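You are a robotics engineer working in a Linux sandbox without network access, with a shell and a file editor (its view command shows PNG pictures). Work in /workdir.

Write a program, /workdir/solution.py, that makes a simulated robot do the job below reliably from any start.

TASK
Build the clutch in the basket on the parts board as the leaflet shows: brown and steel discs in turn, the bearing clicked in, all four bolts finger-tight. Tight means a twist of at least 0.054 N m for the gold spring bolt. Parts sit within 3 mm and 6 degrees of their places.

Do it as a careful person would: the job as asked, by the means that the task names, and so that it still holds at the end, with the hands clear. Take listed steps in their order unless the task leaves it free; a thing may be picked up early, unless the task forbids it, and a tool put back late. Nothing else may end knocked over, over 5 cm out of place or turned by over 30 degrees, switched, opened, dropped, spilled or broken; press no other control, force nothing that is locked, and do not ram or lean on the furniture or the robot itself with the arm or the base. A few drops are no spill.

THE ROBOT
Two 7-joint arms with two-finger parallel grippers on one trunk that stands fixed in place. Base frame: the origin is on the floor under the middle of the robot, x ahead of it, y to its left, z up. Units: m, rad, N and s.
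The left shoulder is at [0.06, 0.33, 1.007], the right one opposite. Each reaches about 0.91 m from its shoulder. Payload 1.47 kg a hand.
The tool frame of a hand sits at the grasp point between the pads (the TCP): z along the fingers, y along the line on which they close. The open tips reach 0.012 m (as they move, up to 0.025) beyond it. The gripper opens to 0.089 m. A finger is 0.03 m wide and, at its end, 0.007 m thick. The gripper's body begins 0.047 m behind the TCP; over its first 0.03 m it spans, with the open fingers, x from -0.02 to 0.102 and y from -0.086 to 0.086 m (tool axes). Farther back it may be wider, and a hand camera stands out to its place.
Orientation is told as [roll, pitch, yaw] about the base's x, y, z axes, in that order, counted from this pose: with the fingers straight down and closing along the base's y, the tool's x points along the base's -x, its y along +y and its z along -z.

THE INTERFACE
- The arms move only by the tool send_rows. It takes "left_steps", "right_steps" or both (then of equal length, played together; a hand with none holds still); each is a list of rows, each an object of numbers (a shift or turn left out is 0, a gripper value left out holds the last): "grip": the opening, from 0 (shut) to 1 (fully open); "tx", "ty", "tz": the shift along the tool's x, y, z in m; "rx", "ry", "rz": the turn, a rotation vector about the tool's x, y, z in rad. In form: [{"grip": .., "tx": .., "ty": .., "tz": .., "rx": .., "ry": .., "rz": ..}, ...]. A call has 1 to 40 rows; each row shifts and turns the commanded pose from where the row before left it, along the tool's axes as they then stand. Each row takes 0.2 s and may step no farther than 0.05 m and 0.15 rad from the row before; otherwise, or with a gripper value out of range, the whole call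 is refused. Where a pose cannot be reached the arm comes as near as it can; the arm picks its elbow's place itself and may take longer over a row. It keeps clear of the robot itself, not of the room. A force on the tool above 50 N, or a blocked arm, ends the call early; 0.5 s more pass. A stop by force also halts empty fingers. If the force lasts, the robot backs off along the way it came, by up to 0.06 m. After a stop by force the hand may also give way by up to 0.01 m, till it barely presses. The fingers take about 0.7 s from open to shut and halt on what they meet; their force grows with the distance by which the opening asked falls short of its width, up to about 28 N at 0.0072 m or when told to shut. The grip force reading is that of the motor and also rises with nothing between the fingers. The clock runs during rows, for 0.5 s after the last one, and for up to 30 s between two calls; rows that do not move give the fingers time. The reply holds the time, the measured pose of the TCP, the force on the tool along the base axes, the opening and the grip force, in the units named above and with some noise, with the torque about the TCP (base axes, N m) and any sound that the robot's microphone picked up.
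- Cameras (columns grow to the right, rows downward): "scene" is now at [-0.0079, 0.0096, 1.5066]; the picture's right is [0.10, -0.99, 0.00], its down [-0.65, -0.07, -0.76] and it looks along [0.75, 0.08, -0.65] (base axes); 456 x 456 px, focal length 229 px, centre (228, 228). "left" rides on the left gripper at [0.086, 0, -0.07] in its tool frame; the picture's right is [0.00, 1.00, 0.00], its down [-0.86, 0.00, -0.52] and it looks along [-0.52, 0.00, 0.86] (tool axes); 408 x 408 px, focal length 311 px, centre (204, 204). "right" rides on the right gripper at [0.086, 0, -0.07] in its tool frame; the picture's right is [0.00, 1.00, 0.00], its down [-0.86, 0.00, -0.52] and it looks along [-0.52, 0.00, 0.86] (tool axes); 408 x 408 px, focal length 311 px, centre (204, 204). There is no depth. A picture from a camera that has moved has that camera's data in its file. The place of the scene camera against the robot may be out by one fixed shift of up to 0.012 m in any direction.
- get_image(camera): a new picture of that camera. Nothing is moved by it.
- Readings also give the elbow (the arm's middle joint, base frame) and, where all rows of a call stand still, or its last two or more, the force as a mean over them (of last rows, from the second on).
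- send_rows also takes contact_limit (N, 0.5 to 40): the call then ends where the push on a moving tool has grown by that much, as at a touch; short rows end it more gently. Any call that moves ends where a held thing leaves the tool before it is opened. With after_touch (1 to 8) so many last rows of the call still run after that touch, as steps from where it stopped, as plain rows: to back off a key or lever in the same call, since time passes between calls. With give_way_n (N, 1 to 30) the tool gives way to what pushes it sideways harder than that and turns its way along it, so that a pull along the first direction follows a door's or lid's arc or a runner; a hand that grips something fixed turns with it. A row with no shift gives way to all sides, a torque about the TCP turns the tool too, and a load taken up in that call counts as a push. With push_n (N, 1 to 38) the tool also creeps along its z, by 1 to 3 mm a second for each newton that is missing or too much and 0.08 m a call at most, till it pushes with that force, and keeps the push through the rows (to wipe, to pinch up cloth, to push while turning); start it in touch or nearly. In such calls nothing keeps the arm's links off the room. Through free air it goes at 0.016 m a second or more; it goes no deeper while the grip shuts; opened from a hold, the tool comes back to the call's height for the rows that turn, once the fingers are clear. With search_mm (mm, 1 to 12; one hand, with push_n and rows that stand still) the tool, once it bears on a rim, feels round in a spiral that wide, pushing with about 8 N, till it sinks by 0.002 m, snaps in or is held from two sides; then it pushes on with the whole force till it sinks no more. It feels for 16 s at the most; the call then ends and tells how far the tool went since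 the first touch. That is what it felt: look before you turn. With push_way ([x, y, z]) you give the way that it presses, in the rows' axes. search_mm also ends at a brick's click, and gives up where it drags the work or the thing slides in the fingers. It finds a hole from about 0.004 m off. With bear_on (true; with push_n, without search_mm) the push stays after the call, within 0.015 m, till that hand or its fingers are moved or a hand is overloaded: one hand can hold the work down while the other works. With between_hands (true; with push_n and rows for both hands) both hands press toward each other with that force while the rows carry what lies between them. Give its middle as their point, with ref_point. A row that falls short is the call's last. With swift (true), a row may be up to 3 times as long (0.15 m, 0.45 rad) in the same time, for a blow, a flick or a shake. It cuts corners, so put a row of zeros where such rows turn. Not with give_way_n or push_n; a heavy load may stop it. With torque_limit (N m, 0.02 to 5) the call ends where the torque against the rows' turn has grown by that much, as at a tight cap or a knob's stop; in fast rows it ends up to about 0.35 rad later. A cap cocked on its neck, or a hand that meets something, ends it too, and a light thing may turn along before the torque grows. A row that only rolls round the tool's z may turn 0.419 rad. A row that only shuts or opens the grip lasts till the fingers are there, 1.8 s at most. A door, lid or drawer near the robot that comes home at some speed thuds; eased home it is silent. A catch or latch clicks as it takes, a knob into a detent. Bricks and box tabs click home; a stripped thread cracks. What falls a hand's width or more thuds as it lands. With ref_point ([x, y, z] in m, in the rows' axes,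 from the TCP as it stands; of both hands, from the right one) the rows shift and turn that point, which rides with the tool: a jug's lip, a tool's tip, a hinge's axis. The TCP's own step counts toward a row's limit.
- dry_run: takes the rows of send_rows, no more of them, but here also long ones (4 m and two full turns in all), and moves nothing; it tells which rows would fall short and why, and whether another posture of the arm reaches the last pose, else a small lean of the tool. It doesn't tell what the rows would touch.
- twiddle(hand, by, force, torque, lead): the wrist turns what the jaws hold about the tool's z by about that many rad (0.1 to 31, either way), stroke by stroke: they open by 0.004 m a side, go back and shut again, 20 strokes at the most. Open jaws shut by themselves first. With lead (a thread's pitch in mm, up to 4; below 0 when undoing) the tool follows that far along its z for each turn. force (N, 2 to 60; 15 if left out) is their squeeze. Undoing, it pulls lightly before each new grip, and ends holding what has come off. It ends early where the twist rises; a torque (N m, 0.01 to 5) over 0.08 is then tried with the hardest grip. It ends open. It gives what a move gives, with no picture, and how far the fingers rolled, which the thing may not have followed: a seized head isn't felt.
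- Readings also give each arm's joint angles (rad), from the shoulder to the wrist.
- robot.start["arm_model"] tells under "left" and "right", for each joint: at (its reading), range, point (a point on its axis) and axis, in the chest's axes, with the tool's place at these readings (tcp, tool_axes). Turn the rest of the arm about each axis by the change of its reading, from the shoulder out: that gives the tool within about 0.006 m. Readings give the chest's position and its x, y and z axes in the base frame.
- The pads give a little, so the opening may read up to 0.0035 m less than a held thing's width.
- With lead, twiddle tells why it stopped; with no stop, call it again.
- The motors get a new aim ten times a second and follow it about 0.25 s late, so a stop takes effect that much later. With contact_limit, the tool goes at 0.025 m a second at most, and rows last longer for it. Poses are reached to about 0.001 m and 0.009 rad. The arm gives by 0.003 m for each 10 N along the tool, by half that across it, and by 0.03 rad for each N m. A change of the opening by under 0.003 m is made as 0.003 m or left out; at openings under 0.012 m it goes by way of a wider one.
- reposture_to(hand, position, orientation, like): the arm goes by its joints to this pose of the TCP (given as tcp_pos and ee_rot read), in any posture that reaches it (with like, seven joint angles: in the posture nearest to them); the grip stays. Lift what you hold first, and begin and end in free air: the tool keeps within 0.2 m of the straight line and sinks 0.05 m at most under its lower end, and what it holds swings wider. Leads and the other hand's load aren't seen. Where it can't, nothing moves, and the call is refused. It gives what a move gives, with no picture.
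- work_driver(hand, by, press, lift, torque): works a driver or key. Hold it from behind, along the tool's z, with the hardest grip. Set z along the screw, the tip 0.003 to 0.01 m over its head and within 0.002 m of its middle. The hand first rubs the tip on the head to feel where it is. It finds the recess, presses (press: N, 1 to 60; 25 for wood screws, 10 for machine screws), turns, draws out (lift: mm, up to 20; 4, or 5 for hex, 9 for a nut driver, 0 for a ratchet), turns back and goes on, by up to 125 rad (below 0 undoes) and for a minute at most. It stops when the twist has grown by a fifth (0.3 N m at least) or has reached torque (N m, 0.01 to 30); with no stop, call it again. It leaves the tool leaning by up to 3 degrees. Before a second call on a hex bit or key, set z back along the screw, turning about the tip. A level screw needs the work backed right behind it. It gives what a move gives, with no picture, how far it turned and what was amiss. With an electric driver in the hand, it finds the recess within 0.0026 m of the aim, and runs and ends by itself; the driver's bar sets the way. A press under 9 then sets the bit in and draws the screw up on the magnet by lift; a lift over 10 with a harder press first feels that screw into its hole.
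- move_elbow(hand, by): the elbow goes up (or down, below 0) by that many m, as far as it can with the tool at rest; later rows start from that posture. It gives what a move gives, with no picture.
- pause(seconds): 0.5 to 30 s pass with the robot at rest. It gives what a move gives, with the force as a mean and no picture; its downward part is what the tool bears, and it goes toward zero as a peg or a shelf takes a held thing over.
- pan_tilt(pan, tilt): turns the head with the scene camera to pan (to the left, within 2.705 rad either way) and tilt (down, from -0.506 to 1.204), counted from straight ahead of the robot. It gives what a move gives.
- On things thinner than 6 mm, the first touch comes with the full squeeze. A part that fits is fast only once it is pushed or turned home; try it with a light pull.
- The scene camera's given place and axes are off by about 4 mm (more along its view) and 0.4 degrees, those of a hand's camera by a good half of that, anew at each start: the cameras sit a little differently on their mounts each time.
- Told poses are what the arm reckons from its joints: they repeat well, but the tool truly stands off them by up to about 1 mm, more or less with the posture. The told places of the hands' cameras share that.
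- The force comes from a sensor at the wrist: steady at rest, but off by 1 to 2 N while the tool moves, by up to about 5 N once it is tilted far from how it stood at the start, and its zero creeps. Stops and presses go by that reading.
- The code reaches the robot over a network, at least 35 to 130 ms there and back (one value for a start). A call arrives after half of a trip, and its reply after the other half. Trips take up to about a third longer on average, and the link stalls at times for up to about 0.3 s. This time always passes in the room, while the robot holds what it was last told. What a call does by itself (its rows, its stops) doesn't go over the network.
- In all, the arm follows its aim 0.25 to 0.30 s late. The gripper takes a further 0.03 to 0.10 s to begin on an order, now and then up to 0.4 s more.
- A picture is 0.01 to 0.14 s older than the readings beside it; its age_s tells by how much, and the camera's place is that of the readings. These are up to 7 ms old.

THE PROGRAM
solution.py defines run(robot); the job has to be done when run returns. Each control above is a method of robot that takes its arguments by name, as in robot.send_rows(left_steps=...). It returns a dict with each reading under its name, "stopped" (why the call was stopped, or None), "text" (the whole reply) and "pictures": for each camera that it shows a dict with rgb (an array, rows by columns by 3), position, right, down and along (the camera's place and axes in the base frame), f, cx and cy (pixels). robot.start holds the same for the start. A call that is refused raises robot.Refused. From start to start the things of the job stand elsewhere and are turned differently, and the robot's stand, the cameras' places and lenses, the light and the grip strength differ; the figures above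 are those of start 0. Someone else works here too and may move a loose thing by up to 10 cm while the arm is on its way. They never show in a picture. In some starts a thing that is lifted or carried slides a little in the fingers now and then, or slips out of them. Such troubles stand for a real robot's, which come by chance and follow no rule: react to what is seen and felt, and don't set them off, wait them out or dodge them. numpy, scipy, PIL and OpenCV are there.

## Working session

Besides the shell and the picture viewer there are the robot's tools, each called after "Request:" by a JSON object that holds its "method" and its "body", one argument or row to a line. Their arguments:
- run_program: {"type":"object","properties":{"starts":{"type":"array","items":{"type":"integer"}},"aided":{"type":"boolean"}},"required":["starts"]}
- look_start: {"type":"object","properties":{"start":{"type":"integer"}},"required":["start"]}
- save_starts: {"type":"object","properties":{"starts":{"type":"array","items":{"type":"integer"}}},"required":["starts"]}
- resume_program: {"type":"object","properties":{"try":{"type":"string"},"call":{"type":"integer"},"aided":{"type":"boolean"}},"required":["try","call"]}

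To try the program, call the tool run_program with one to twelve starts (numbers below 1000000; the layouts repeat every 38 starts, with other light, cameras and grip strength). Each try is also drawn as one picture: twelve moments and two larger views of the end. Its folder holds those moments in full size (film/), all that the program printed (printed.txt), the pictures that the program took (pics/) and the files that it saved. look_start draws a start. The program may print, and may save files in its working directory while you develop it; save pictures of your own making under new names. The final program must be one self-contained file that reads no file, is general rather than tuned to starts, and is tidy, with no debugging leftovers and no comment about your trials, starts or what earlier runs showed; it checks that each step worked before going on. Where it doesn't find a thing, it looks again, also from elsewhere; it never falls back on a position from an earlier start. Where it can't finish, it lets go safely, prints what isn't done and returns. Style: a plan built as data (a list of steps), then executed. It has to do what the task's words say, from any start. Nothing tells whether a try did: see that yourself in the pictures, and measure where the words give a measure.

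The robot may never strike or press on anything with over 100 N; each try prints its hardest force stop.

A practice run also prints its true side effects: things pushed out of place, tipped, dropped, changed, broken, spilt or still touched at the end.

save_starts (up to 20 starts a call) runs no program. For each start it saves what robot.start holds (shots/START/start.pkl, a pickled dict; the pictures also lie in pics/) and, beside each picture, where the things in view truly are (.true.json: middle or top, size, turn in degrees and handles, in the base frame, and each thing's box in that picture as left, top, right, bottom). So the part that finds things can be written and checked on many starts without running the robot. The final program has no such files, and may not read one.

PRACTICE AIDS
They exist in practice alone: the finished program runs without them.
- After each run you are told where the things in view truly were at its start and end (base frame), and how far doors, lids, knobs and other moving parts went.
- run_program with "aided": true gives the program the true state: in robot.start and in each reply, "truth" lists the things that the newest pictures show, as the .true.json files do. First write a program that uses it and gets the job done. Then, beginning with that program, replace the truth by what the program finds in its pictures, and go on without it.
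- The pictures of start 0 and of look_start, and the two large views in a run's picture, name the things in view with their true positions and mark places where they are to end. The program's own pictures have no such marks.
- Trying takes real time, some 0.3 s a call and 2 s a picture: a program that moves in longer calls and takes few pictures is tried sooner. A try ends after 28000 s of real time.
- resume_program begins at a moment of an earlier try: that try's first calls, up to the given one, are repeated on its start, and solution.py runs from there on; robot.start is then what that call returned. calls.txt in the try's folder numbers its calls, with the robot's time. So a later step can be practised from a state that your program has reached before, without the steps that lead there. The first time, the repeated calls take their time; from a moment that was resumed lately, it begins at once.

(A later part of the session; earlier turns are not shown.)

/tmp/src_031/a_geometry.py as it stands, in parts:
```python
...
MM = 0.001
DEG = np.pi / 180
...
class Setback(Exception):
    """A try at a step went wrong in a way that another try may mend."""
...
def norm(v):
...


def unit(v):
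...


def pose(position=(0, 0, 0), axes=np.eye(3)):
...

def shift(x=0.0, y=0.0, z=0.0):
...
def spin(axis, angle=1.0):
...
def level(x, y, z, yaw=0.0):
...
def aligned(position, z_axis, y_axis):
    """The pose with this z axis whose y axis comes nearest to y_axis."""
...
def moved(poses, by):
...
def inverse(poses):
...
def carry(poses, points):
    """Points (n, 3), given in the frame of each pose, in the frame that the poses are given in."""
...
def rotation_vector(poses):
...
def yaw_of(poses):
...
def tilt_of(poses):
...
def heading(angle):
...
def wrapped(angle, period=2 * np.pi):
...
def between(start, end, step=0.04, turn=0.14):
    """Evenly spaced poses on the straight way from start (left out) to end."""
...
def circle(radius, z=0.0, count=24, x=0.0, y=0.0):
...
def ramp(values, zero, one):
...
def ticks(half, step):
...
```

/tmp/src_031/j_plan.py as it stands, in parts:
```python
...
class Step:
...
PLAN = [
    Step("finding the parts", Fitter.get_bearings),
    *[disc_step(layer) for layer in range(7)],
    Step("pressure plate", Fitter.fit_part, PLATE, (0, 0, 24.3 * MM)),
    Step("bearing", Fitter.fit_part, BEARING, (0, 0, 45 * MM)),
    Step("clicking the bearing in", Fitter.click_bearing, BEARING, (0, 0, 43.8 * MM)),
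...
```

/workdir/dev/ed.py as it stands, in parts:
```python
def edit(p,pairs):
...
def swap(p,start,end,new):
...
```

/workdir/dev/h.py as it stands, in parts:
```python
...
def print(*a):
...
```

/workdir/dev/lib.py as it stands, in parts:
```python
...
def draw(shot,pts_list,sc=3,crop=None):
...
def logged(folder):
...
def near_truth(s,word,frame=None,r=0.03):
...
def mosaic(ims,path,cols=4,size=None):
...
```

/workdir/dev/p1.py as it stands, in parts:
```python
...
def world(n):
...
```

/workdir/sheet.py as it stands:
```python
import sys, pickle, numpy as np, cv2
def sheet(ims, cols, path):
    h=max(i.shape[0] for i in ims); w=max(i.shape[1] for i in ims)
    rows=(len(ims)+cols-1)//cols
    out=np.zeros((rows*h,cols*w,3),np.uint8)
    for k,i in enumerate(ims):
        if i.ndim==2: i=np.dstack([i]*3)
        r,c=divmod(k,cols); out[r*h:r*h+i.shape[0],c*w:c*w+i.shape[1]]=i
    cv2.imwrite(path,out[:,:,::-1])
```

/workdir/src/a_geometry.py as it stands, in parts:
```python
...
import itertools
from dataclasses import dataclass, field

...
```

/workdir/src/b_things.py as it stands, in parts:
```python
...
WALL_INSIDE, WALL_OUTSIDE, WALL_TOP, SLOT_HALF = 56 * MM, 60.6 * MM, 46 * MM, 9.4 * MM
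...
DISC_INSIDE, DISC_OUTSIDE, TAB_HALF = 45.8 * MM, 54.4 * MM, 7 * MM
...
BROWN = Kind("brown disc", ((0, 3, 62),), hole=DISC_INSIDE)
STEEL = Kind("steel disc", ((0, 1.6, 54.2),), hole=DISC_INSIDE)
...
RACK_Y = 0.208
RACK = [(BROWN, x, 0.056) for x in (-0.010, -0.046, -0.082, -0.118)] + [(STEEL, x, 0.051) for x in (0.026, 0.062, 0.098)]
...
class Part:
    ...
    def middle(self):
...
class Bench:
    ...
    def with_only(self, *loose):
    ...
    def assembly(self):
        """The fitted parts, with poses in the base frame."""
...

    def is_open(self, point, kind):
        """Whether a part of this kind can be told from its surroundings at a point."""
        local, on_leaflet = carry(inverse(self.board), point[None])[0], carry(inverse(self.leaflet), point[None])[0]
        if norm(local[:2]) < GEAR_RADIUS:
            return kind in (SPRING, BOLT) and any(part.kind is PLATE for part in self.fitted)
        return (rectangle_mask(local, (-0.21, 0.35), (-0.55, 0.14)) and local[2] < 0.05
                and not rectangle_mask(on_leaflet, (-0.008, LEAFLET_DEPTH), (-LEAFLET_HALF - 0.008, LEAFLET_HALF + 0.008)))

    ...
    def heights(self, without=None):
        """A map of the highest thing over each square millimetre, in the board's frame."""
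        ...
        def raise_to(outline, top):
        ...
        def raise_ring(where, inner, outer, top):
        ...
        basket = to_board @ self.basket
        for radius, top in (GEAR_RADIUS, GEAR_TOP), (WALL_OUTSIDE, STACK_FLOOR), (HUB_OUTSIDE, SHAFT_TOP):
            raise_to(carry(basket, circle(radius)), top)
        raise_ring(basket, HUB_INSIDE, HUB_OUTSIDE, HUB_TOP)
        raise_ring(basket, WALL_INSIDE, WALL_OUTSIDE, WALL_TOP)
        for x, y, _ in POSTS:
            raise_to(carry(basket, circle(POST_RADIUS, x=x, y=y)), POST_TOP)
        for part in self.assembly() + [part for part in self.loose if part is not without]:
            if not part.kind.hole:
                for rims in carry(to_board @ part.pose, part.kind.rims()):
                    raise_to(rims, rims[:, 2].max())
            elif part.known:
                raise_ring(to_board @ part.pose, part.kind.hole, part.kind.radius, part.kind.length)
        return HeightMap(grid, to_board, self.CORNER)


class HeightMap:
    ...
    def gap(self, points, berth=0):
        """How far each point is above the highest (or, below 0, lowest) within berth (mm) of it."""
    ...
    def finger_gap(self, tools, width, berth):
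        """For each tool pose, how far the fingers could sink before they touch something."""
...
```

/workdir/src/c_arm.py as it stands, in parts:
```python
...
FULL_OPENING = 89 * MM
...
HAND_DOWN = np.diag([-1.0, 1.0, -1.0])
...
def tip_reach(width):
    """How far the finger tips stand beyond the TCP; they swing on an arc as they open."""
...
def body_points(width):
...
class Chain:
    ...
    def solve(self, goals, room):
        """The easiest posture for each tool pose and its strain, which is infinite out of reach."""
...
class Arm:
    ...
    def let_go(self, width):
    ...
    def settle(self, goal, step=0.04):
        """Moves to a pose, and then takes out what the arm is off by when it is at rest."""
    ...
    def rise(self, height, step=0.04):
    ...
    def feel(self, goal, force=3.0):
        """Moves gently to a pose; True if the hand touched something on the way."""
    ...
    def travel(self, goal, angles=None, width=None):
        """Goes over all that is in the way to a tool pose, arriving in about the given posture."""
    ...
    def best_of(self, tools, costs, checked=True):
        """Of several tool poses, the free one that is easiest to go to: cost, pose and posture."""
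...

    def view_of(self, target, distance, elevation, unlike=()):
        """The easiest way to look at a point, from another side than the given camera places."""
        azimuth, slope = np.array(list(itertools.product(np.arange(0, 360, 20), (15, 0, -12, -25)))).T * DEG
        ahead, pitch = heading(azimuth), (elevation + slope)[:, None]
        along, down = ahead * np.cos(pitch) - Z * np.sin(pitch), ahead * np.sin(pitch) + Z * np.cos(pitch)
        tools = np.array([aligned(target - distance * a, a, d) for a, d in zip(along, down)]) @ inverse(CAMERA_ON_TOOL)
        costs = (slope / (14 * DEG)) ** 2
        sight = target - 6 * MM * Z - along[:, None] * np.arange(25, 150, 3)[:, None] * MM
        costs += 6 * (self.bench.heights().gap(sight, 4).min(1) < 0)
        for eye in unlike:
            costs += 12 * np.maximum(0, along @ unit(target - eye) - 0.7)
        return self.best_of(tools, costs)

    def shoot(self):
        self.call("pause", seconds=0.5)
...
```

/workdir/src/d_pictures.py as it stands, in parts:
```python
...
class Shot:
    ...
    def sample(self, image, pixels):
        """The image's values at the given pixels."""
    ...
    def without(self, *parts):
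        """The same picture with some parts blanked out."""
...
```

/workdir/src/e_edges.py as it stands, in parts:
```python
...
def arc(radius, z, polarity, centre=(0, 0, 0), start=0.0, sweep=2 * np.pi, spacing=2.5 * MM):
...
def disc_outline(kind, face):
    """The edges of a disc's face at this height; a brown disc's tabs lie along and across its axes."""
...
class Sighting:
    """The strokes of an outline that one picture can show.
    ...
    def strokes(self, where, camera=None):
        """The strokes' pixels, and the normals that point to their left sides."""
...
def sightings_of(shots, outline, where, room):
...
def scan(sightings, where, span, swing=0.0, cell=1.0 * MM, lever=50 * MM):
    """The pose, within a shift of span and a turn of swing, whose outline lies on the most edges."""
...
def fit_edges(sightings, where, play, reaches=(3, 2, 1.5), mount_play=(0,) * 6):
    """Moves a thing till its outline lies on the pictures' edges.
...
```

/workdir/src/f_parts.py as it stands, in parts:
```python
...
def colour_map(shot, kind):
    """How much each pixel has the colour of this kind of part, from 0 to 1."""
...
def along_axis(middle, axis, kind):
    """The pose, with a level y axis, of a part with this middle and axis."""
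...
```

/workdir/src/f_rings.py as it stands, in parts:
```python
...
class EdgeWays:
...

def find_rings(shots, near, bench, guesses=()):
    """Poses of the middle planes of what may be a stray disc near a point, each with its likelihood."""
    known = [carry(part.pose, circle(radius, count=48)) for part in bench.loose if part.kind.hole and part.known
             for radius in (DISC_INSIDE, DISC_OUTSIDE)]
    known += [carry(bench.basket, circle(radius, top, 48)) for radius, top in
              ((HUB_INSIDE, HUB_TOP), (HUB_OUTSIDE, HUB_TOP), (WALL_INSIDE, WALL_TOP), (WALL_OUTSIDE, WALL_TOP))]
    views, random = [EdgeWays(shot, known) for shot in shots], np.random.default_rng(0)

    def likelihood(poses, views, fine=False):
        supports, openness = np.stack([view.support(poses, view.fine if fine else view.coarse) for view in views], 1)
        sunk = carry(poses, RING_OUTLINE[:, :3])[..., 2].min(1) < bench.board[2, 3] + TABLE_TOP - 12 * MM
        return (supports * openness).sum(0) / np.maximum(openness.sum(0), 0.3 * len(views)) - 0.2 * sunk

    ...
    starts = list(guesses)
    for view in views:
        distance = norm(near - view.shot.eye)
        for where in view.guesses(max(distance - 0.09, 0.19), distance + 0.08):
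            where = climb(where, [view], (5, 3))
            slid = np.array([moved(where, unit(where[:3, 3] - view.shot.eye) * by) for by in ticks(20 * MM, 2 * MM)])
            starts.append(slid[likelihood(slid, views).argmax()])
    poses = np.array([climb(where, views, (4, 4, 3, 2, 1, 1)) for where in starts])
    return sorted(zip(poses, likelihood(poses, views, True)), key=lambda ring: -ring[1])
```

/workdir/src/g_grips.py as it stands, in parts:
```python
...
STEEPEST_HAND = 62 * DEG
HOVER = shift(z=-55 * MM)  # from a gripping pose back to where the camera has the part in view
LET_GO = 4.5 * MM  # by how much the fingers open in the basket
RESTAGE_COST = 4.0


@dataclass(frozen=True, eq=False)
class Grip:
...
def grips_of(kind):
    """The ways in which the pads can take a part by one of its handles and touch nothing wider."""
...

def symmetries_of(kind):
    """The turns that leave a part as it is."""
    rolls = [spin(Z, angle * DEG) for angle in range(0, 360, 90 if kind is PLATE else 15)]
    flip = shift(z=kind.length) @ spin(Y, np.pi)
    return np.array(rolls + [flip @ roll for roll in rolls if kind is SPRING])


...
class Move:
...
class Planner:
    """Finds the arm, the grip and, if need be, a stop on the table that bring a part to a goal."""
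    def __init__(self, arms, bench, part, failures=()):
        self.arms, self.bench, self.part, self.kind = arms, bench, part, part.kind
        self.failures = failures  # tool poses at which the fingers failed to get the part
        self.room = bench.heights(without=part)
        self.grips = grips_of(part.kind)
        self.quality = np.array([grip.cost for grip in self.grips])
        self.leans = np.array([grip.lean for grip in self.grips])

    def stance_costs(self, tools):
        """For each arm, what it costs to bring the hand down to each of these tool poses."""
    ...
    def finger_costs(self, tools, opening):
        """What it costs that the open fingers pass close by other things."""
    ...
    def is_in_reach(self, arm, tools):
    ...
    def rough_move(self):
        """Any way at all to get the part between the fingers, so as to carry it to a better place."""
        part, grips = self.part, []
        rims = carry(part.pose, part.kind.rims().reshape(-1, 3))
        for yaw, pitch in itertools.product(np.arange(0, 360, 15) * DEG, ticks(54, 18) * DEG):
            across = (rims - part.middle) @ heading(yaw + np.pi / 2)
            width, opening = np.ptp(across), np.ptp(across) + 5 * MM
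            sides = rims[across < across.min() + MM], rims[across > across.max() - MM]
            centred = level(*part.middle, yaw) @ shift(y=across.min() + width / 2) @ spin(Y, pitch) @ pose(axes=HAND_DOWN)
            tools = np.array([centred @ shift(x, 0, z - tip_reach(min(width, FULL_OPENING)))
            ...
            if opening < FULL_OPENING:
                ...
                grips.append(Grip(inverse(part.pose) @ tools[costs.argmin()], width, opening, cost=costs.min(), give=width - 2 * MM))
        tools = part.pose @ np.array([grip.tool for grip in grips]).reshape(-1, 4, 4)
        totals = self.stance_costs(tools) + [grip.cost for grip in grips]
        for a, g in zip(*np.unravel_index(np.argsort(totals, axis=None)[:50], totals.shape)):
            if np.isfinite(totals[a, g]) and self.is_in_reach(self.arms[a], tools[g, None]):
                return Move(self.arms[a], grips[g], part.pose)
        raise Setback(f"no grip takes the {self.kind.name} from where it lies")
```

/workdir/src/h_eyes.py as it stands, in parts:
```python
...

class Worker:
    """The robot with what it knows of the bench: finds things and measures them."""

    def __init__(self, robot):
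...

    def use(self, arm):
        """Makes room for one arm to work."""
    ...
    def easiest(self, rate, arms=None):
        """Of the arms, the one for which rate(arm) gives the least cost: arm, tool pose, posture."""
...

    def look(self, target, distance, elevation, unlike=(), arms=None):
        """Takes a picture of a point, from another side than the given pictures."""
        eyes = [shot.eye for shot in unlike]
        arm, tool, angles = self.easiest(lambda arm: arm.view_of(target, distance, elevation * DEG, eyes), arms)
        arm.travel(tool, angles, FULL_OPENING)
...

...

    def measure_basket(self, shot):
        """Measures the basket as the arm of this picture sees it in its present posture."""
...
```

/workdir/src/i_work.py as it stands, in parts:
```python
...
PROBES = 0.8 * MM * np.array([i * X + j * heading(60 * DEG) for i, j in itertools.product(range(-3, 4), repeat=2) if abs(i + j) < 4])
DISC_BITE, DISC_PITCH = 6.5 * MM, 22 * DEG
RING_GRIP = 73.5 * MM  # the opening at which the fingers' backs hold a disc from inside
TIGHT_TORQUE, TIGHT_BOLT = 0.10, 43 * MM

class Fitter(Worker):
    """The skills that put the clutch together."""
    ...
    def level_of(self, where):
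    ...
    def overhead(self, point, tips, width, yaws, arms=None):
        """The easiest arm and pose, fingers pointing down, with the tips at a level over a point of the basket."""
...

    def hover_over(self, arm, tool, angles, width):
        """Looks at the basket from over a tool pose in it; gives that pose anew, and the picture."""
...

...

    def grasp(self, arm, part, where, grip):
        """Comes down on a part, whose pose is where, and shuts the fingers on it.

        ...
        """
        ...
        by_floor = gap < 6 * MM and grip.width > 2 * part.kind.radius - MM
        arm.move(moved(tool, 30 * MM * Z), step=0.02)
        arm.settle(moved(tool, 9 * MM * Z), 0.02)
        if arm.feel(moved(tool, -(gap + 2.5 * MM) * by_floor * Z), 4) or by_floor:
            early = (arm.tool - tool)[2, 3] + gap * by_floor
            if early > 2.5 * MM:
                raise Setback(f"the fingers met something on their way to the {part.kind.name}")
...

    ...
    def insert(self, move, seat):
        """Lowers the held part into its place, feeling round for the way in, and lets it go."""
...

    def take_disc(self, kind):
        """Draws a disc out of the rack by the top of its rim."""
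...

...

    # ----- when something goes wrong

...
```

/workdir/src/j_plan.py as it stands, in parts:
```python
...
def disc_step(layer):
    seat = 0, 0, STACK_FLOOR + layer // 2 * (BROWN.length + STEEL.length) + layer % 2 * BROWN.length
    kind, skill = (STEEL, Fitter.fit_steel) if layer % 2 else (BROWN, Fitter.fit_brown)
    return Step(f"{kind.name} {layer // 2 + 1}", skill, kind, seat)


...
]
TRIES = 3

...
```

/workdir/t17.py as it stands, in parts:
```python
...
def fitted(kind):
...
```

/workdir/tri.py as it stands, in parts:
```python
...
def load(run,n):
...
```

```bash
cd /workdir && cp -r src /tmp/src_pre_disc && cat > /tmp/e1.py <<'E'
exec(open('/workdir/dev/ed.py').read())
edit('src/b_things.py', [
("""            if not part.kind.hole:
                for rims in carry(to_board @ part.pose, part.kind.rims()):
                    raise_to(rims, rims[:, 2].max())
            elif part.known:
                raise_ring(to_board @ part.pose, part.kind.hole, part.kind.radius, part.kind.length)
""", """            if part.kind.hole:
                raise_ring(to_board @ part.pose, part.kind.hole, part.kind.radius, part.kind.length)
            else:
                for rims in carry(to_board @ part.pose, part.kind.rims()):
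                    raise_to(rims, rims[:, 2].max())
"""),
("""    def is_open(self, point, kind):""", """    def is_in_basket(self, point, within=15 * MM):
        return norm((point - self.basket[:3, 3])[:2]) < within

    def is_open(self, point, kind):"""),
])
edit('src/c_arm.py', [
("""    def view_of(self, target, distance, elevation, unlike=()):
        \"\"\"The easiest way to look at a point, from another side than the given camera places.\"\"\"""",
"""    def view_of(self, target, distance, elevation, unlike=(), normal=None):
        \"\"\"The easiest way to look at a point, from another side than the given camera places.

        A flat thing with the given normal is not looked at edge on.
        \"\"\""""),
("""            costs += 12 * np.maximum(0, along @ unit(target - eye) - 0.7)
""", """            costs += 12 * np.maximum(0, along @ unit(target - eye) - 0.7)
        if normal is not None:
            costs += 8 * ramp(np.abs(along @ normal), 0.7, 0.2)
"""),
])
edit('src/g_grips.py', [
("RESTAGE_COST = 4.0\n", "RESTAGE_COST = 4.0\nDISC_BITE = 6.5 * MM\nRING_GRIP = 73.5 * MM  # the opening at which the fingers' backs hold a disc from inside\n"),
("""def symmetries_of(kind):""", '''def disc_pinch(kind, azimuth=0.0, lean=0.0, side=1):
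    """The tool's pose in a disc's frame, with the pads on the faces of its rim."""
    rim = spin(Z, azimuth) @ shift(DISC_OUTSIDE - DISC_BITE, 0, kind.length / 2)
    return rim @ spin(Y, lean) @ aligned(tip_reach(kind.length) * X, -X, side * Z)


def disc_grips(disc):
    """The ways to take a disc: pinched between two tabs near its top, or held from inside."""
    kind, uphill = disc.kind, np.arctan2(disc.pose[2, 1], disc.pose[2, 0])
    pinches = [Grip(disc_pinch(kind, azimuth, lean, side), kind.length, kind.opening,
                    cost=40 * abs(lean) + 10 * wrapped(azimuth - uphill) ** 2)
               for azimuth, lean, side in itertools.product(np.arange(22.5, 360, 45) * DEG, ticks(17.5, 2.5) * DEG, (-1, 1))]
    holds = [Grip(level(0, 0, kind.length / 2 + tip_reach(RING_GRIP) - depth * MM, yaw) @ pose(axes=HAND_DOWN),
                  RING_GRIP, opening * MM, cost=4 * (1 - depth / 4.6) + ((opening - 64) / 6) ** 2)
             for yaw, depth, opening in itertools.product(np.arange(0, 360, 22.5) * DEG, (4.6, 3, 1.5, 0), (64, 67, 70))]
    return pinches + holds


def symmetries_of(kind):'''),
("""        self.grips = grips_of(part.kind)
""", """        self.grips = disc_grips(part) if part.kind.hole else grips_of(part.kind)
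"""),
("""        tools = part.pose @ np.array([grip.tool for grip in grips]).reshape(-1, 4, 4)
        totals = self.stance_costs(tools) + [grip.cost for grip in grips]
        for a, g in zip(*np.unravel_index(np.argsort(totals, axis=None)[:50], totals.shape)):
            if np.isfinite(totals[a, g]) and self.is_in_reach(self.arms[a], tools[g, None]):
                return Move(self.arms[a], grips[g], part.pose)
        raise Setback(f"no grip takes the {self.kind.name} from where it lies")
""", '''        return self.any_move(grips)

    def disc_move(self):
        """The easiest way to take a disc."""
        tools, grips = self.part.pose @ np.array([grip.tool for grip in self.grips]), []
        for grip, tool in zip(self.grips, tools[:, None]):
            if np.pi - tilt_of(tool[0]) < STEEPEST_HAND and self.room.finger_gap(tool, grip.opening, 0)[0] > -MM:
                grips.append(replace(grip, cost=grip.cost + self.finger_costs(tool, grip.opening)[0]))
        return self.any_move(grips)

    def any_move(self, grips):
        """The easiest of these grips on the part as it lies, with no regard to where it is to go."""
        tools = self.part.pose @ np.array([grip.tool for grip in grips]).reshape(-1, 4, 4)
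        ways = [4 * norm((tools - arm.aim)[:, :3, 3]) + 0.3 * norm(rotation_vector(inverse(arm.aim) @ tools)) for arm in self.arms]
        totals = self.stance_costs(tools) + ways + [grip.cost for grip in grips]
        for a, g in zip(*np.unravel_index(np.argsort(totals, axis=None)[:100], totals.shape)):
            free = self.room.gap(carry(tools[g], body_points(grips[g].opening)), 4).min() > 3 * MM
            if np.isfinite(totals[a, g]) and free and self.is_in_reach(self.arms[a], tools[g, None]):
                return Move(self.arms[a], grips[g], self.part.pose)
        raise Setback(f"no grip takes the {self.kind.name} from where it lies")
'''),
])
edit('src/a_geometry.py', [("import dataclass, field", "import dataclass, field, replace")])

edit('src/f_rings.py', [
("""def find_rings(shots, near, bench, guesses=()):
    \"\"\"Poses of the middle planes of what may be a stray disc near a point, each with its likelihood.\"\"\"
    known = [carry(part.pose, circle(radius, count=48)) for part in bench.loose if part.kind.hole and part.known
             for radius in (DISC_INSIDE, DISC_OUTSIDE)]
""", '''def are_apart(ring, other):
    return norm((ring - other)[:3, 3]) > 8 * MM or abs(ring[:3, 2] @ other[:3, 2]) < np.cos(7 * DEG)


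def find_rings(shots, near, bench, guesses=()):
    """Poses of the middle planes of what may be a stray disc near a point, the likeliest first."""
    discs = [part.pose for part in bench.assembly() + bench.loose if part.kind.hole and part.known]
    known = [carry(disc, circle(radius, count=48)) for disc in discs for radius in (DISC_INSIDE, DISC_OUTSIDE)]
'''),
("""    return sorted(zip(poses, likelihood(poses, views, True)), key=lambda ring: -ring[1])""",
'''    rings = []
    for where, rating in sorted(zip(poses, likelihood(poses, views, True)), key=lambda ring: -ring[1]):
        if rating > 0.13 and all(are_apart(where, other) for other in rings + discs):
            rings.append(where)
    return rings


def fit_disc_edges(shots, disc, room, play, reaches=(4, 3, 2, 1.5)):
    """A disc's pose, from near the one that it has, and the share of its edges that the pictures show there."""
    faces = [disc.kind.length * (disc.pose[:3, 2] @ (shot.eye - disc.middle) > 0) for shot in shots]
    sightings = [Sighting(shot, disc_outline(disc.kind, face), disc.pose, room) for shot, face in zip(shots, faces)]
    return fit_edges(sightings, disc.pose, play, reaches)[:2]


def disc_on_ring(shots, kind, ring, room):
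    """The pose of a disc whose middle plane is about ring; None if close pictures don't show one there."""
    upward = ring[:3, 2] * np.copysign(1, ring[2, 2])
    where = along_axis(ring[:3, 3], upward, kind) @ spin(Z, 22.5 * DEG)
    for reaches in (8, 6, 4), (4, 3, 2):
        where, _ = fit_disc_edges(shots, Part(STEEL, where), room, (5, 5, 5, 5, 5, 0), reaches)
    turns = ticks(21 * DEG * (kind is BROWN), 3 * DEG)
    where, share = max((fit_disc_edges(shots, Part(kind, where @ spin(Z, turn)), room, (2, 2, 2, 2, 2, 2 * (kind is BROWN)), (2, 1.5))
                        for turn in turns), key=lambda fit: fit[1])
    return where if share > 0.4 else None


def brownness(shot, kind, where, room):
    """How much of a disc's upper face, as far as it would be in view at this pose, looks brown."""
    face = np.vstack([arc(radius * MM, kind.length, 0) for radius in (48.5, 50, 51.5)])
    pixels, _ = Sighting(shot, face, where, room).strokes(where)
    return shot.sample(colour_map(shot, BROWN), pixels).sum() / (len(pixels) + 1)'''),
])

edit('src/h_eyes.py', [
("""    def look(self, target, distance, elevation, unlike=(), arms=None):""", """    def look(self, target, distance, elevation, unlike=(), arms=None, normal=None):"""),
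("elevation * DEG, eyes), arms)", "elevation * DEG, eyes, normal), arms)"),
("""    def measure_basket(self, shot):""", '''    def search_disc(self, disc):
        """The pose of a disc that has gone astray; it is sought first where it was lost, then all round."""
        bench, kind = self.bench, disc.kind
        slots = [bench.board @ shift(slot, RACK_Y, height) @ spin(Y, 90 * DEG) for racked, slot, height in RACK if racked is kind]
        for point in [disc.middle, *carry(bench.board, np.array(DISC_SEARCH))]:
            point, shots = np.array([*point[:2], bench.board[2, 3] + 0.03]), []
            with contextlib.suppress(Setback):
                for elevation in 70, 52, 52:
                    shots.append(self.look(point, 0.30, elevation, shots))
            for ring in find_rings(shots, point, bench, slots)[:3] if len(shots) > 1 else ():
                with contextlib.suppress(Setback):
                    close = [self.look(ring[:3, 3], 0.22, 55, normal=ring[:3, 2])]
                    close.append(self.look(ring[:3, 3], 0.22, 55, close, [close[0].arm], ring[:3, 2]))
                    where = disc_on_ring(close, kind, ring, bench.heights(without=disc))
                    if where is not None:
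                        return where
        raise Setback(f"the {kind.name} isn't to be seen")

    def measure_basket(self, shot):'''),
("""

class Worker:""", """
DISC_SEARCH = [(0, 0.17, 0), (0, 0, 0), (-0.15, 0.1, 0), (0.1, 0.1, 0), (0, 0.32, 0), (0, -0.18, 0)]


class Worker:"""),
])

edit('src/i_work.py', [
("""DISC_BITE, DISC_PITCH = 6.5 * MM, 22 * DEG
RING_GRIP = 73.5 * MM  # the opening at which the fingers' backs hold a disc from inside
""", "DISC_PITCH = 22 * DEG\n"),
('''    def grasp(self, arm, part, where, grip):
        """Comes down on a part, whose pose is where, and shuts the fingers on it.''', '''    def grasp(self, arm, part, where, grip, up=Z):
        """Comes down on a part, whose pose is where, and shuts the fingers on it.'''),
("""        arm.move(moved(tool, 30 * MM * Z), step=0.02)
        arm.settle(moved(tool, 9 * MM * Z), 0.02)
        if arm.feel(moved(tool, -(gap + 2.5 * MM) * by_floor * Z), 4) or by_floor:
            early = (arm.tool - tool)[2, 3] + gap * by_floor
""", """        arm.move(moved(tool, 30 * MM * up), step=0.02)
        arm.settle(moved(tool, 9 * MM * up), 0.02)
        if arm.feel(moved(tool, -(gap + 2.5 * MM) * by_floor * Z), 4) or by_floor:
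            early = (arm.tool - tool)[:3, 3] @ up + gap * by_floor
"""),
])
swap('src/i_work.py', "    def take_disc(self, kind):", "    # ----- when something goes wrong", '''    def disc_in_basket(self, kind, seat):
        """The pose of a disc that is in its seat or, if brown, lies on top of the basket; else None."""
        bench = self.bench
        arm, tool, angles = self.overhead((0, 0), 40 * MM, FULL_OPENING, np.arange(4) * 90 * DEG)
        shot = self.hover_over(arm, tool, angles, FULL_OPENING)[1]
        room, seated = bench.with_only().heights(), bench.basket @ pose(seat)
        if kind is STEEL:
            return seated if brownness(shot, kind, seated, room) < 0.05 else None
        on_top = bench.basket @ level(0, 0, WALL_TOP, 22.5 * DEG)
        on_top = scan(sightings_of([shot], disc_outline(kind, kind.length), on_top, None), on_top, 10 * MM, 22 * DEG)
        on_top, _ = fit_disc_edges([shot], Part(kind, on_top), None, (2, 2, 0.5, 0, 0, 3), (3, 2, 1.5))
        where = max(seated, on_top, key=lambda where: brownness(shot, kind, where, room))
        return where if brownness(shot, kind, where, room) > 0.3 else None

    def find_disc(self, kind, seat):
        """The next disc of this kind; one that has been let go or lost is looked for."""
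        disc = next(part for part in self.bench.loose if part.kind is kind)
        if not disc.known:
            where = self.disc_in_basket(kind, seat) if self.bench.is_in_basket(disc.middle, 0.04) else None
            disc.pose, disc.known = self.search_disc(disc) if where is None else where, True
        return disc

    def take_disc(self, disc):
        """Takes a disc by its rim or from inside, after a last look at it."""
        bench, kind = self.bench, disc.kind
        move = Planner(self.arms, bench, disc, self.failures).disc_move()
        arm, grip, room = self.use(move.arm), move.grip, bench.heights(without=disc)
        hover = disc.pose @ grip.tool @ shift(z=-40 * MM)
        if grip.width == RING_GRIP:
            arm.travel(disc.pose @ grip.tool @ HOVER, width=FULL_OPENING)
        else:
            (angles,), _ = arm.chain.solve(hover[None], room)
            arm.travel(hover @ spin(Z, -np.sign(angles[6]) * 55 * DEG), width=grip.opening)
        shot = arm.shoot()
        if bench.is_in_basket(disc.middle):
            self.measure_basket(shot)
        where, share = fit_disc_edges([shot], disc, room, (2, 2, 2, 1, 1, 1))
        disc.known = False  # from now on, until it is in the hand
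        if share < 0.3:
            raise Setback(f"the {kind.name} is no longer where it was")
        correction = Part(kind, where).middle - disc.middle
        arm.move(moved(hover, correction))
        if grip.width == RING_GRIP:
            self.hold_ring(arm, disc, moved(disc.pose, correction), grip)
        else:
            self.pinch_disc(arm, disc, moved(disc.pose, correction), grip)

    def pinch_disc(self, arm, disc, where, grip):
        """Pinches a disc's rim and draws it up in its own plane, and out of the rack toward the basket."""
        def uphill(normal):
            return unit(Z - normal[2] * normal)
        board = self.bench.board
        self.grasp(arm, disc, where, grip, uphill(where[:3, 2]))
        arm.load.pose = inverse(disc_pinch(disc.kind))
        arm.move(moved(arm.aim, 33 * MM * uphill(arm.aim[:3, 1])), step=0.01)
        out = moved(arm.aim, 0.042 * Z - 0.13 * board[:3, 1])
        if (inverse(board) @ where)[1, 3] > RACK_Y - 0.04 and arm.reaches(out):
            arm.move(out, step=0.02)

    def hold_ring(self, arm, disc, where, grip):
        """Puts the fingers into a disc and spreads them till their backs hold it."""
        tool = where @ grip.tool
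        self.failures.append(tool)
        arm.grip(grip.opening)
        arm.move(tool @ shift(z=-22 * MM))
        if arm.feel(tool, 4) and norm((arm.tool - tool)[:3, 3]) > 2.5 * MM:
            raise Setback(f"the fingers don't get into the {disc.kind.name}")
        if arm.grip(RING_GRIP + 7 * MM) > RING_GRIP + 5 * MM:
            raise Setback(f"the fingers missed the {disc.kind.name}")
        self.failures.clear()
        self.bench.loose.remove(disc)
        arm.load = Part(disc.kind, inverse(arm.aim) @ where)

    def leave_disc(self, arm, width, seat):
        """Lets a disc go over the basket; until it is seen, a brown one counts as lying on top of it."""
        kind = arm.load.kind
        arm.let_go(width)
        self.bench.loose.insert(0, Part(kind, self.bench.basket @ shift(z=WALL_TOP if kind is BROWN else seat[2]), known=False))

    def lay_disc(self, arm, seat):
        """Slants a pinched disc over the basket, sets its far edge down and lets it drop.

        A steel disc goes straight to its seat; a brown one is laid with its tabs on the basket's wall.
        """
        bench, kind = self.bench, arm.load.kind
        offset, far_edge = (0, (51.6 * MM, 0, WALL_TOP + 3.5 * MM)) if kind is BROWN else (22.5, (53 * MM, 0, seat[2] + 2.5 * MM))
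        tools = np.array([bench.basket @ spin(Z, azimuth * DEG) @ shift(*far_edge) @ spin(Y, DISC_PITCH) @ shift(-DISC_OUTSIDE)
                          @ aligned((0, 0, 0), X, side * Z) @ pose(-arm.load.middle)
                          for azimuth in offset + np.arange(0, 360, 45) for side in (-1, 1)])
        costs = np.where(bench.heights().gap(carry(tools, body_points(0.01)), 6).min(1) < 5 * MM, np.inf, 0)
        _, hover, angles = self.easiest(lambda arm: arm.best_of(moved(tools, 35 * MM * Z), costs, checked=False), [arm])
        local = inverse(bench.basket) @ moved(hover, -35 * MM * Z)
        arm.travel(hover, angles)
        self.measure_basket(arm.shoot().without(Part(kind, arm.tool @ arm.load.pose)))
        tool, ahead = bench.basket @ local, unit(hover[:3, 2] * (1, 1, 0))
        for by in np.array([0, -2.5, 2, -5]) * MM:
            arm.move(moved(tool, 30 * MM * Z + by * ahead))
            if not arm.feel(moved(tool, by * ahead), 4) or (arm.tool - tool)[2, 3] < 4 * MM or kind is BROWN:
                break
        self.leave_disc(arm, 14 * MM if kind is BROWN else 9 * MM, seat)
        if kind is BROWN:
            tips = arm.aim @ shift(z=tip_reach(14 * MM))
            lowered = pose(bench.basket[:3, 3] - 46.3 * MM * ahead + 62 * MM * Z, (spin(np.cross(Z, ahead), 20 * DEG) @ tips)[:3, :3])
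            arm.move(*between(tips, lowered, 4 * MM) @ shift(z=-tip_reach(14 * MM)))
        arm.move(arm.aim @ shift(z=-20 * MM), step=3 * MM)

    def drop_in(self, arm, seat):
        """Centres a disc that is held from inside over the basket, turns its tabs to the slots and lets it slide down."""
        bench, disc = self.bench, Part(arm.load.kind, arm.aim @ arm.load.pose)
        height = WALL_TOP + 2.2 * MM + arm.load.middle[2] + disc.kind.length / 2
        if bench.is_in_basket(disc.middle):
            arm.rise(max(3.5 * MM, height - self.level_of(arm.aim) + disc.kind.radius * np.sin(tilt_of(disc.pose))))
        else:
            arm.rise(30 * MM, 0.01)
            _, tool, angles = self.overhead((0, 0), 40 * MM, RING_GRIP, np.arange(8) * 45 * DEG, [arm])
            self.hover_over(arm, tool, angles)
        centred = aligned(bench.basket[:3, 3] + height * Z, -Z, arm.aim[:3, 1])
        turn = wrapped(yaw_of(centred @ arm.load.pose) - yaw_of(bench.basket), 45 * DEG) * (disc.kind is BROWN)
        arm.move(centred, *between(centred, centred @ spin(Z, turn), turn=0.06), step=4 * MM)
        arm.feel(moved(arm.aim, -8.5 * MM * Z))
        self.leave_disc(arm, 64 * MM, seat)
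        arm.rise(20 * MM, 0.01)

    def fit_disc(self, step):
        """Brings a disc to its seat, from the rack or from wherever it has come to lie."""
        bench, seated = self.bench, Part(step.kind, pose(step.seat))
        for _ in range(5):
            if not self.active.load:
                disc = self.find_disc(step.kind, step.seat)
                if norm(disc.middle - carry(bench.basket, seated.middle[None])[0]) < 2.5 * MM:
                    bench.loose.remove(disc)
                    return bench.fitted.append(seated)
                self.take_disc(disc)
            place = self.drop_in if self.active.width > RING_GRIP / 2 else self.lay_disc
            place(self.active, step.seat)
        raise Setback(f"the {step.kind.name} doesn't go down into the basket")

''')
edit('src/i_work.py', [("    def hover_over(self, arm, tool, angles, width):", "    def hover_over(self, arm, tool, angles, width=None):")])
edit('src/j_plan.py', [("""    kind, skill = (STEEL, Fitter.fit_steel) if layer % 2 else (BROWN, Fitter.fit_brown)
    return Step(f"{kind.name} {layer // 2 + 1}", skill, kind, seat)""", """    kind = STEEL if layer % 2 else BROWN
    return Step(f"{kind.name} {layer // 2 + 1}", Fitter.fit_disc, kind, seat)"""), ("TRIES = 3", "TRIES = 6")])
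E
cat dev/ed.py; python3 /tmp/e1.py && grep -n "def fit_disc\|when something" src/i_work.py
```

```text
def edit(p,pairs):
    p='/workdir/'+p; s=open(p).read()
    for a,b in pairs:
        assert s.count(a)==1,(p,a,s.count(a)); s=s.replace(a,b)
    open(p,'w').write(s)
def swap(p,start,end,new):
    p='/workdir/'+p; s=open(p).read(); a=s.index(start); b=s.index(end,a) if end else len(s)
    open(p,'w').write(s[:a]+new+s[b:])
348:    def fit_disc(self, step):
362:    # ----- when something goes wrong
```

```bash
cd /workdir && python3 - <<'E'
exec(open('/workdir/dev/ed.py').read())
edit('src/i_work.py', [("on_top, 10 * MM, 22 * DEG)", "on_top, 10 * MM, 22 * DEG, 1.5 * MM)"),
("""        self.leave_disc(arm, 64 * MM, seat)
        arm.rise(20 * MM, 0.01)""", """        self.leave_disc(arm, 64 * MM, seat)
        arm.rise(35 * MM, 0.01)""")])
E
cat > dev/s2.py <<'E'
exec(open('/workdir/dev/lib.py').read())
import collections
R=collections.defaultdict(list); SE={s.name:s.seat for s in PLAN}
for f in sorted(glob.glob('/workdir/runs/031_start*')):
    S=logged(f.split('/')[-1])
    for s in S:
        if 'brown' in s.e['step'] and (s.e['tag'].startswith('hover_over') or s.e['tag'].startswith('fit_brown')):
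            b=s.bench; kind=BROWN; b.fitted=[p for p in b.fitted]; t=time.time()
            room,seated=b.with_only().heights(),b.basket@pose(SE[s.e['step']])
            on=b.basket@level(0,0,WALL_TOP,22.5*DEG)
            on=scan(sightings_of([s],disc_outline(kind,kind.length),on,None),on,10*MM,22*DEG,1.5*MM)
            on,sh=fit_disc_edges([s],Part(kind,on),None,(2,2,.5,0,0,3),(3,2,1.5))
            a,c=brownness(s,kind,seated,room),brownness(s,kind,on,room)
            R[s.e['tag'][:5]+s.e['step'][-1]].append((a,c,a-c,sh,time.time()-t))
for k,v in sorted(R.items()): print(k,len(v),np.round(np.min(v,0),2),np.round(np.max(v,0),2))
E
python3 dev/s2.py
```

```text
fit_b1 12 [0.44 0.12 0.31 0.29 0.28] [0.7  0.2  0.52 0.41 0.31]
fit_b2 12 [0.54 0.16 0.35 0.35 0.28] [0.75 0.23 0.52 0.42 0.31]
fit_b3 12 [0.6  0.21 0.39 0.33 0.28] [0.75 0.28 0.48 0.42 0.33]
fit_b4 12 [ 0.18  0.26 -0.53  0.27  0.28] [0.77 0.71 0.47 0.4  0.31]
hover1 12 [ 0.19  0.67 -0.59  0.42  0.28] [ 0.47  0.79 -0.27  0.55  0.4 ]
hover2 12 [ 0.15  0.72 -0.62  0.34  0.28] [ 0.35  0.79 -0.37  0.58  0.3 ]
hover3 12 [ 0.14  0.72 -0.63  0.38  0.28] [ 0.39  0.78 -0.36  0.58  0.32]
hover4 12 [ 0.15  0.72 -0.58  0.34  0.28] [ 0.47  0.78 -0.31  0.53  0.31]
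```

```bash
cd /workdir && cat >> dev/s2.py <<'E'
E
python3 - <<'E'
exec(open('/workdir/dev/lib.py').read())
SE={s.name:s.seat for s in PLAN}
for f in sorted(glob.glob('/workdir/runs/031_start*')):
    S=logged(f.split('/')[-1])
    for i,s in enumerate(S):
        if s.e['step']=='brown disc 4' and s.e['tag'].startswith('fit_brown'):
            b=s.bench; a=brownness(s,BROWN,b.basket@pose(SE[s.e['step']]),b.with_only().heights())
            if a<0.55: print(f,i,a,near_truth(s,'disc'),near_truth(S[i-1],'brown'),near_truth(S[i+5],'brown'))
E
```

```text
/workdir/runs/031_start1172 40 0.17537466 [('brown', [0.2, 10.5, 45.9], 0, np.float64(19.9)), ('steel', [0.2, 0.5, 23.9], 0, np.float64(119.9)), ('brown', [0.2, -0.5, 29.9], 0, np.float64(134.9)), ('steel', [1.2, -0.5, 27.9], 0, np.float64(121.9)), ('brown', [0.2, -0.5, 25.9], 0, np.float64(-180.1)), ('steel', [0.2, -0.5, 32.9], 0, np.float64(-13.1)), ('brown', [0.2, -0.5, 20.9], 0, np.float64(134.9))] [('brown', [-0.4, 5.5, 46.5], 0, np.float64(22.8)), ('brown', [-0.4, -1.5, 30.5], 0, np.float64(134.8)), ('brown', [-0.4, -1.5, 26.5], 0, np.float64(-180.2)), ('brown', [-0.4, -1.5, 21.5], 0, np.float64(134.8))] [('brown', [0.2, 10.5, 45.9], 0, np.float64(19.9)), ('brown', [0.2, -0.5, 29.9], 0, np.float64(134.9)), ('brown', [0.2, -0.5, 25.9], 0, np.float64(-180.1)), ('brown', [0.2, -0.5, 20.9], 0, np.float64(134.9))]
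```

```bash
cd /workdir && python3 - <<'E'
exec(open('/workdir/dev/lib.py').read())
S=logged('031_start1172'); print(S[39].e['call'],S[40].e['call'],S[39].e['tag'])
s=S[39]; b=s.bench
on=b.basket@level(0,0,WALL_TOP,22.5*DEG)
on=scan(sightings_of([s],disc_outline(BROWN,3*MM),on,None),on,10*MM,10*DEG)
on,sh,_=fit_edges(sightings_of([s],disc_outline(BROWN,3*MM),on,None),on,(2,2,.5,0,0,3)); print((inverse(b.basket)@on)[:3,3]/MM,yaw_of(inverse(b.basket)@on)/DEG,sh)
on=b.basket@level(0,0,WALL_TOP,22.5*DEG)
on=scan(sightings_of([s],disc_outline(BROWN,3*MM),on,None),on,10*MM,22*DEG,1.5*MM)
on,sh=fit_disc_edges([s],Part(BROWN,on),None,(2,2,.5,0,0,3),(3,2,1.5)); print((inverse(b.basket)@on)[:3,3]/MM,yaw_of(inverse(b.basket)@on)/DEG,sh)
L=open('runs/031_start1172/calls.txt').read().splitlines()
for l in L[S[39].e['call']-1:S[40].e['call']]: print(l[:200])
mosaic([draw(S[39],[(carry(on,disc_outline(BROWN,3*MM)[:,:3]),(0,255,0))],2),draw(S[40],[],2)],'/tmp/v.png',2,600)
E
```

```text
326 341 hover_over<look_into_basket
[-0.8631  5.2172 45.2027] 22.71041117656518 0.4607594936708861
[-0.9688  5.2024 45.1854] 22.61078684656917 0.4911392405063291
326 511.6 s pause
327 513.4 s send_rows
328 514.6 s send_rows
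329 515.6 s send_rows
330 518.0 s send_rows
331 519.0 s send_rows
332 519.9 s send_rows
333 521.9 s send_rows
334 523.1 s send_rows
335 524.2 s send_rows
336 525.2 s send_rows
337 526.4 s send_rows
338 527.6 s send_rows
339 528.6 s pause
340 528.7 s get_image
341 529.8 s pause
```

View /tmp/v.png

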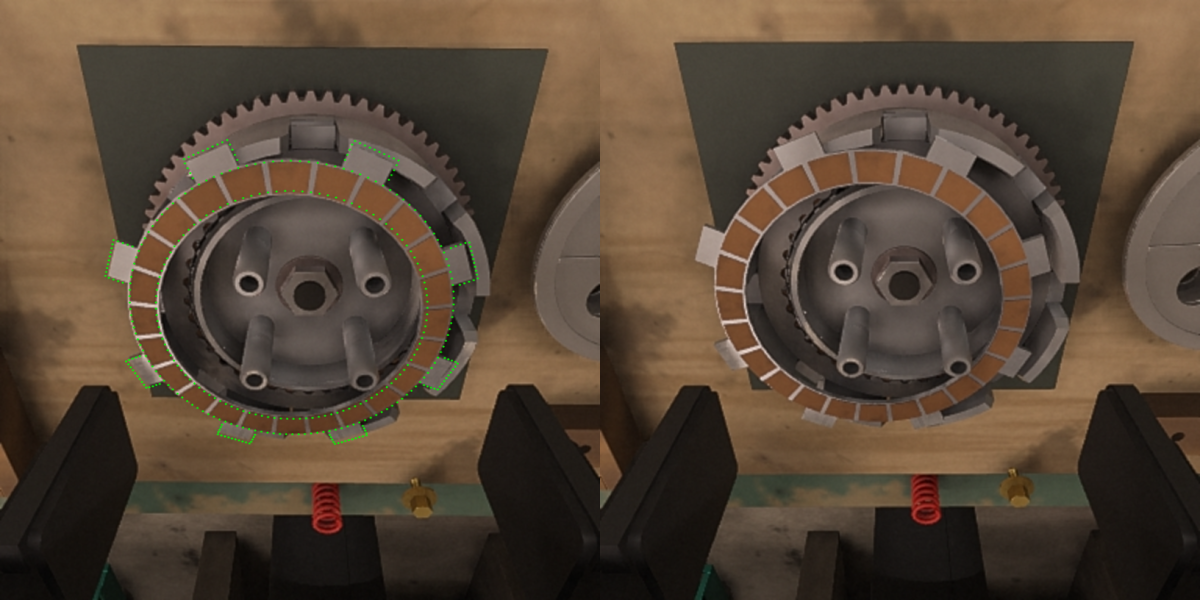

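```bash
cd /workdir && python3 - <<'E'
exec(open('/workdir/dev/ed.py').read())
edit('src/i_work.py', [("on_top, 10 * MM, 22 * DEG, 1.5 * MM)", "on_top, 14 * MM, 22 * DEG, 1.5 * MM)")])
E
cat > dev/p2.py <<'E'
sys_argv=__import__('sys').argv[:]; __import__('sys').argv=sys_argv[:1]
exec(open('/workdir/dev/p1.py').read()); print()
for n in eval(sys_argv[1]):
    b,arms=world(n); out=[]; t=time.time()
    arms[0].aim=pose(b.basket[:3,3]+0.11*Z,HAND_DOWN); arms[1].aim=pose(arms[1].chain.shoulder+0.32*heading(yaw_of(b.board)-45*DEG),HAND_DOWN)
    for s in PLAN[1:8]:
        p=next(p for p in b.loose if p.kind is s.kind)
        try:
            m=Planner(arms,b,p).disc_move(); tool=p.pose@m.grip.tool
            out.append('%s%s%d'%(m.arm.side[0],'H' if m.grip.width>0.05 else '',round(180-tilt_of(tool)/DEG)))
        except Setback: out.append('NONE')
        b.loose.remove(p)
    for off in (0,0),(0.006,0),(0.003,-0.01):
        p=Part(BROWN,b.basket@level(*off,WALL_TOP,22.5*DEG)); b.loose.append(p)
        try:
            m=Planner(arms,b,p).disc_move(); tool=inverse(b.basket)@p.pose@m.grip.tool
            out.append('| %s o%d y%d z%.1f'%(m.arm.side[0],m.grip.opening/MM+.1,round(yaw_of(tool)/DEG),tool[2,3]/MM))
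        except Setback: out.append('NONE')
        b.loose.remove(p)
    print(n,' '.join(out),'%.0fs'%(time.time()-t),flush=True)
E
(python3 dev/p2.py "range(0,38,2)" > /tmp/a.txt &  python3 dev/p2.py "range(1,38,2)" > /tmp/b.txt; wait); cat /tmp/a.txt /tmp/b.txt | grep -v pressure | sort -n
```

```text
0 l0 l0 l0 l0 l0 l2 l0 | l o64 y-180 z60.5 | l o64 y-180 z60.5 | l o64 y-90 z60.5 2s
1 l0 l0 l0 l0 l0 l0 l0 | l o64 y-180 z60.5 | l o64 y-180 z60.5 | l o64 y-90 z60.5 2s
2 l0 l0 l0 l0 l0 l0 l0 | l o64 y-180 z60.5 | l o64 y-180 z60.5 | l o64 y-90 z60.5 3s
3 l0 l0 l0 l0 l0 l0 l0 | l o64 y-180 z60.5 | l o64 y-180 z60.5 | l o64 y-90 z60.5 3s
4 l0 l0 l0 l0 l0 l0 l0 | l o64 y-180 z60.5 | l o64 y-180 z60.5 | l o64 y-90 z60.5 2s
5 l0 l0 l0 l0 l0 l0 l0 | l o64 y-180 z60.5 | l o64 y-180 z60.5 | l o64 y-90 z60.5 2s
6 l0 l0 l0 l0 l0 l2 l0 | l o64 y-180 z60.5 | l o64 y-180 z60.5 | l o64 y-90 z60.5 2s
7 l0 l0 l0 l5 l0 l12 l0 | l o64 y-180 z60.5 | l o64 y-180 z60.5 | l o64 y90 z60.5 2s
8 l0 l0 l0 l0 l0 l0 l0 | l o64 y-180 z60.5 | l o64 y-180 z60.5 | l o64 y-90 z60.5 2s
9 l0 l0 l0 l0 l0 l0 l0 | l o64 y-180 z60.5 | l o64 y-180 z60.5 | l o64 y-90 z60.5 2s
10 l0 l0 l0 l0 l0 l0 l0 | l o64 y90 z60.5 | l o64 y-180 z60.5 | l o64 y90 z60.5 2s
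11 l0 l0 l0 l0 l0 l2 l0 | l o64 y-180 z60.5 | l o64 y-180 z60.5 | l o64 y-90 z60.5 2s
12 l0 l0 l0 l0 l0 l0 l0 | l o64 y-180 z60.5 | l o64 y-180 z60.5 | l o64 y-90 z60.5 2s
13 l0 l0 l0 l0 l0 l0 l0 | l o64 y-180 z60.5 | l o64 y-180 z60.5 | l o64 y-90 z60.5 2s
14 l0 l0 l0 l0 l0 l0 l0 | l o64 y-180 z60.5 | l o64 y-180 z60.5 | l o64 y-90 z60.5 2s
15 l0 l0 l0 l0 l0 l0 l0 | l o64 y-180 z60.5 | l o64 y-180 z60.5 | l o64 y-90 z60.5 2s
16 l0 l0 l0 l0 l0 l0 l0 | l o64 y-180 z60.5 | l o64 y-180 z60.5 | l o64 y-90 z60.5 2s
17 l0 l0 l0 l0 l0 l0 l0 | l o64 y-180 z60.5 | l o64 y-180 z60.5 | l o64 y-90 z60.5 2s
18 l0 l0 l0 l0 l0 l0 l0 | l o64 y-180 z60.5 | l o64 y-180 z60.5 | l o64 y-90 z60.5 2s
19 l0 l0 l0 l0 l0 l0 l0 | l o64 y-180 z60.5 | l o64 y-180 z60.5 | l o64 y-90 z60.5 2s
20 l0 l0 l0 l0 l0 l0 l0 | l o64 y-180 z60.5 | l o64 y-180 z60.5 | l o64 y-90 z60.5 2s
21 l0 l0 l0 l0 l0 l0 l0 | l o64 y-180 z60.5 | l o64 y-180 z60.5 | l o64 y-90 z60.5 2s
22 l0 l0 l0 l0 l0 l0 l0 | l o64 y-180 z60.5 | l o64 y-180 z60.5 | l o64 y-90 z60.5 2s
23 l0 l0 l0 l0 l0 l0 l0 | l o64 y-180 z60.5 | l o64 y-180 z60.5 | l o64 y-90 z60.5 2s
24 l0 l0 l0 l0 l0 l0 l0 | l o64 y-180 z60.5 | l o64 y-180 z60.5 | l o64 y-90 z60.5 2s
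25 l0 l0 l0 l0 l0 l0 l0 | l o64 y-180 z60.5 | l o64 y-180 z60.5 | l o64 y-90 z60.5 2s
26 l0 l0 l0 l0 l0 l0 l0 | l o64 y-180 z60.5 | l o64 y-180 z60.5 | l o64 y-90 z60.5 2s
27 l0 l0 l0 l0 l0 l2 l0 | l o64 y-180 z60.5 | l o64 y-180 z60.5 | l o64 y-90 z60.5 2s
28 l0 l0 l0 l0 l0 l0 l0 | l o64 y-180 z60.5 | l o64 y-180 z60.5 | l o64 y-90 z60.5 2s
29 l0 l0 l0 l0 l0 l0 l0 | l o64 y-180 z60.5 | l o64 y-180 z60.5 | l o64 y-90 z60.5 2s
30 l0 l0 l0 l0 l0 l0 l0 | l o64 y-180 z60.5 | l o64 y-180 z60.5 | l o64 y-90 z60.5 2s
31 l0 l0 l0 l0 l0 l0 l0 | l o64 y-180 z60.5 | l o64 y-180 z60.5 | l o64 y-90 z60.5 2s
32 l0 l0 l0 l0 l0 l0 l0 | l o64 y-180 z60.5 | l o64 y-180 z60.5 | l o64 y-90 z60.5 2s
33 l0 l0 l0 l0 l0 l0 l0 | l o64 y-180 z60.5 | l o64 y-180 z60.5 | l o64 y-90 z60.5 2s
34 l0 l0 l0 l0 l0 l0 l0 | l o64 y-180 z60.5 | l o64 y-180 z60.5 | l o64 y-90 z60.5 2s
35 l0 l0 l0 l0 l0 l0 l0 | l o64 y-180 z60.5 | l o64 y-180 z60.5 | l o64 y-90 z60.5 2s
36 l0 l0 l0 l0 l0 l2 l0 | l o64 y-180 z60.5 | l o64 y-180 z60.5 | l o64 y-90 z60.5 2s
37 l0 l0 l0 l0 l0 l0 l0 | l o64 y-180 z60.5 | l o64 y-180 z60.5 | l o64 y-90 z60.5 2s
```

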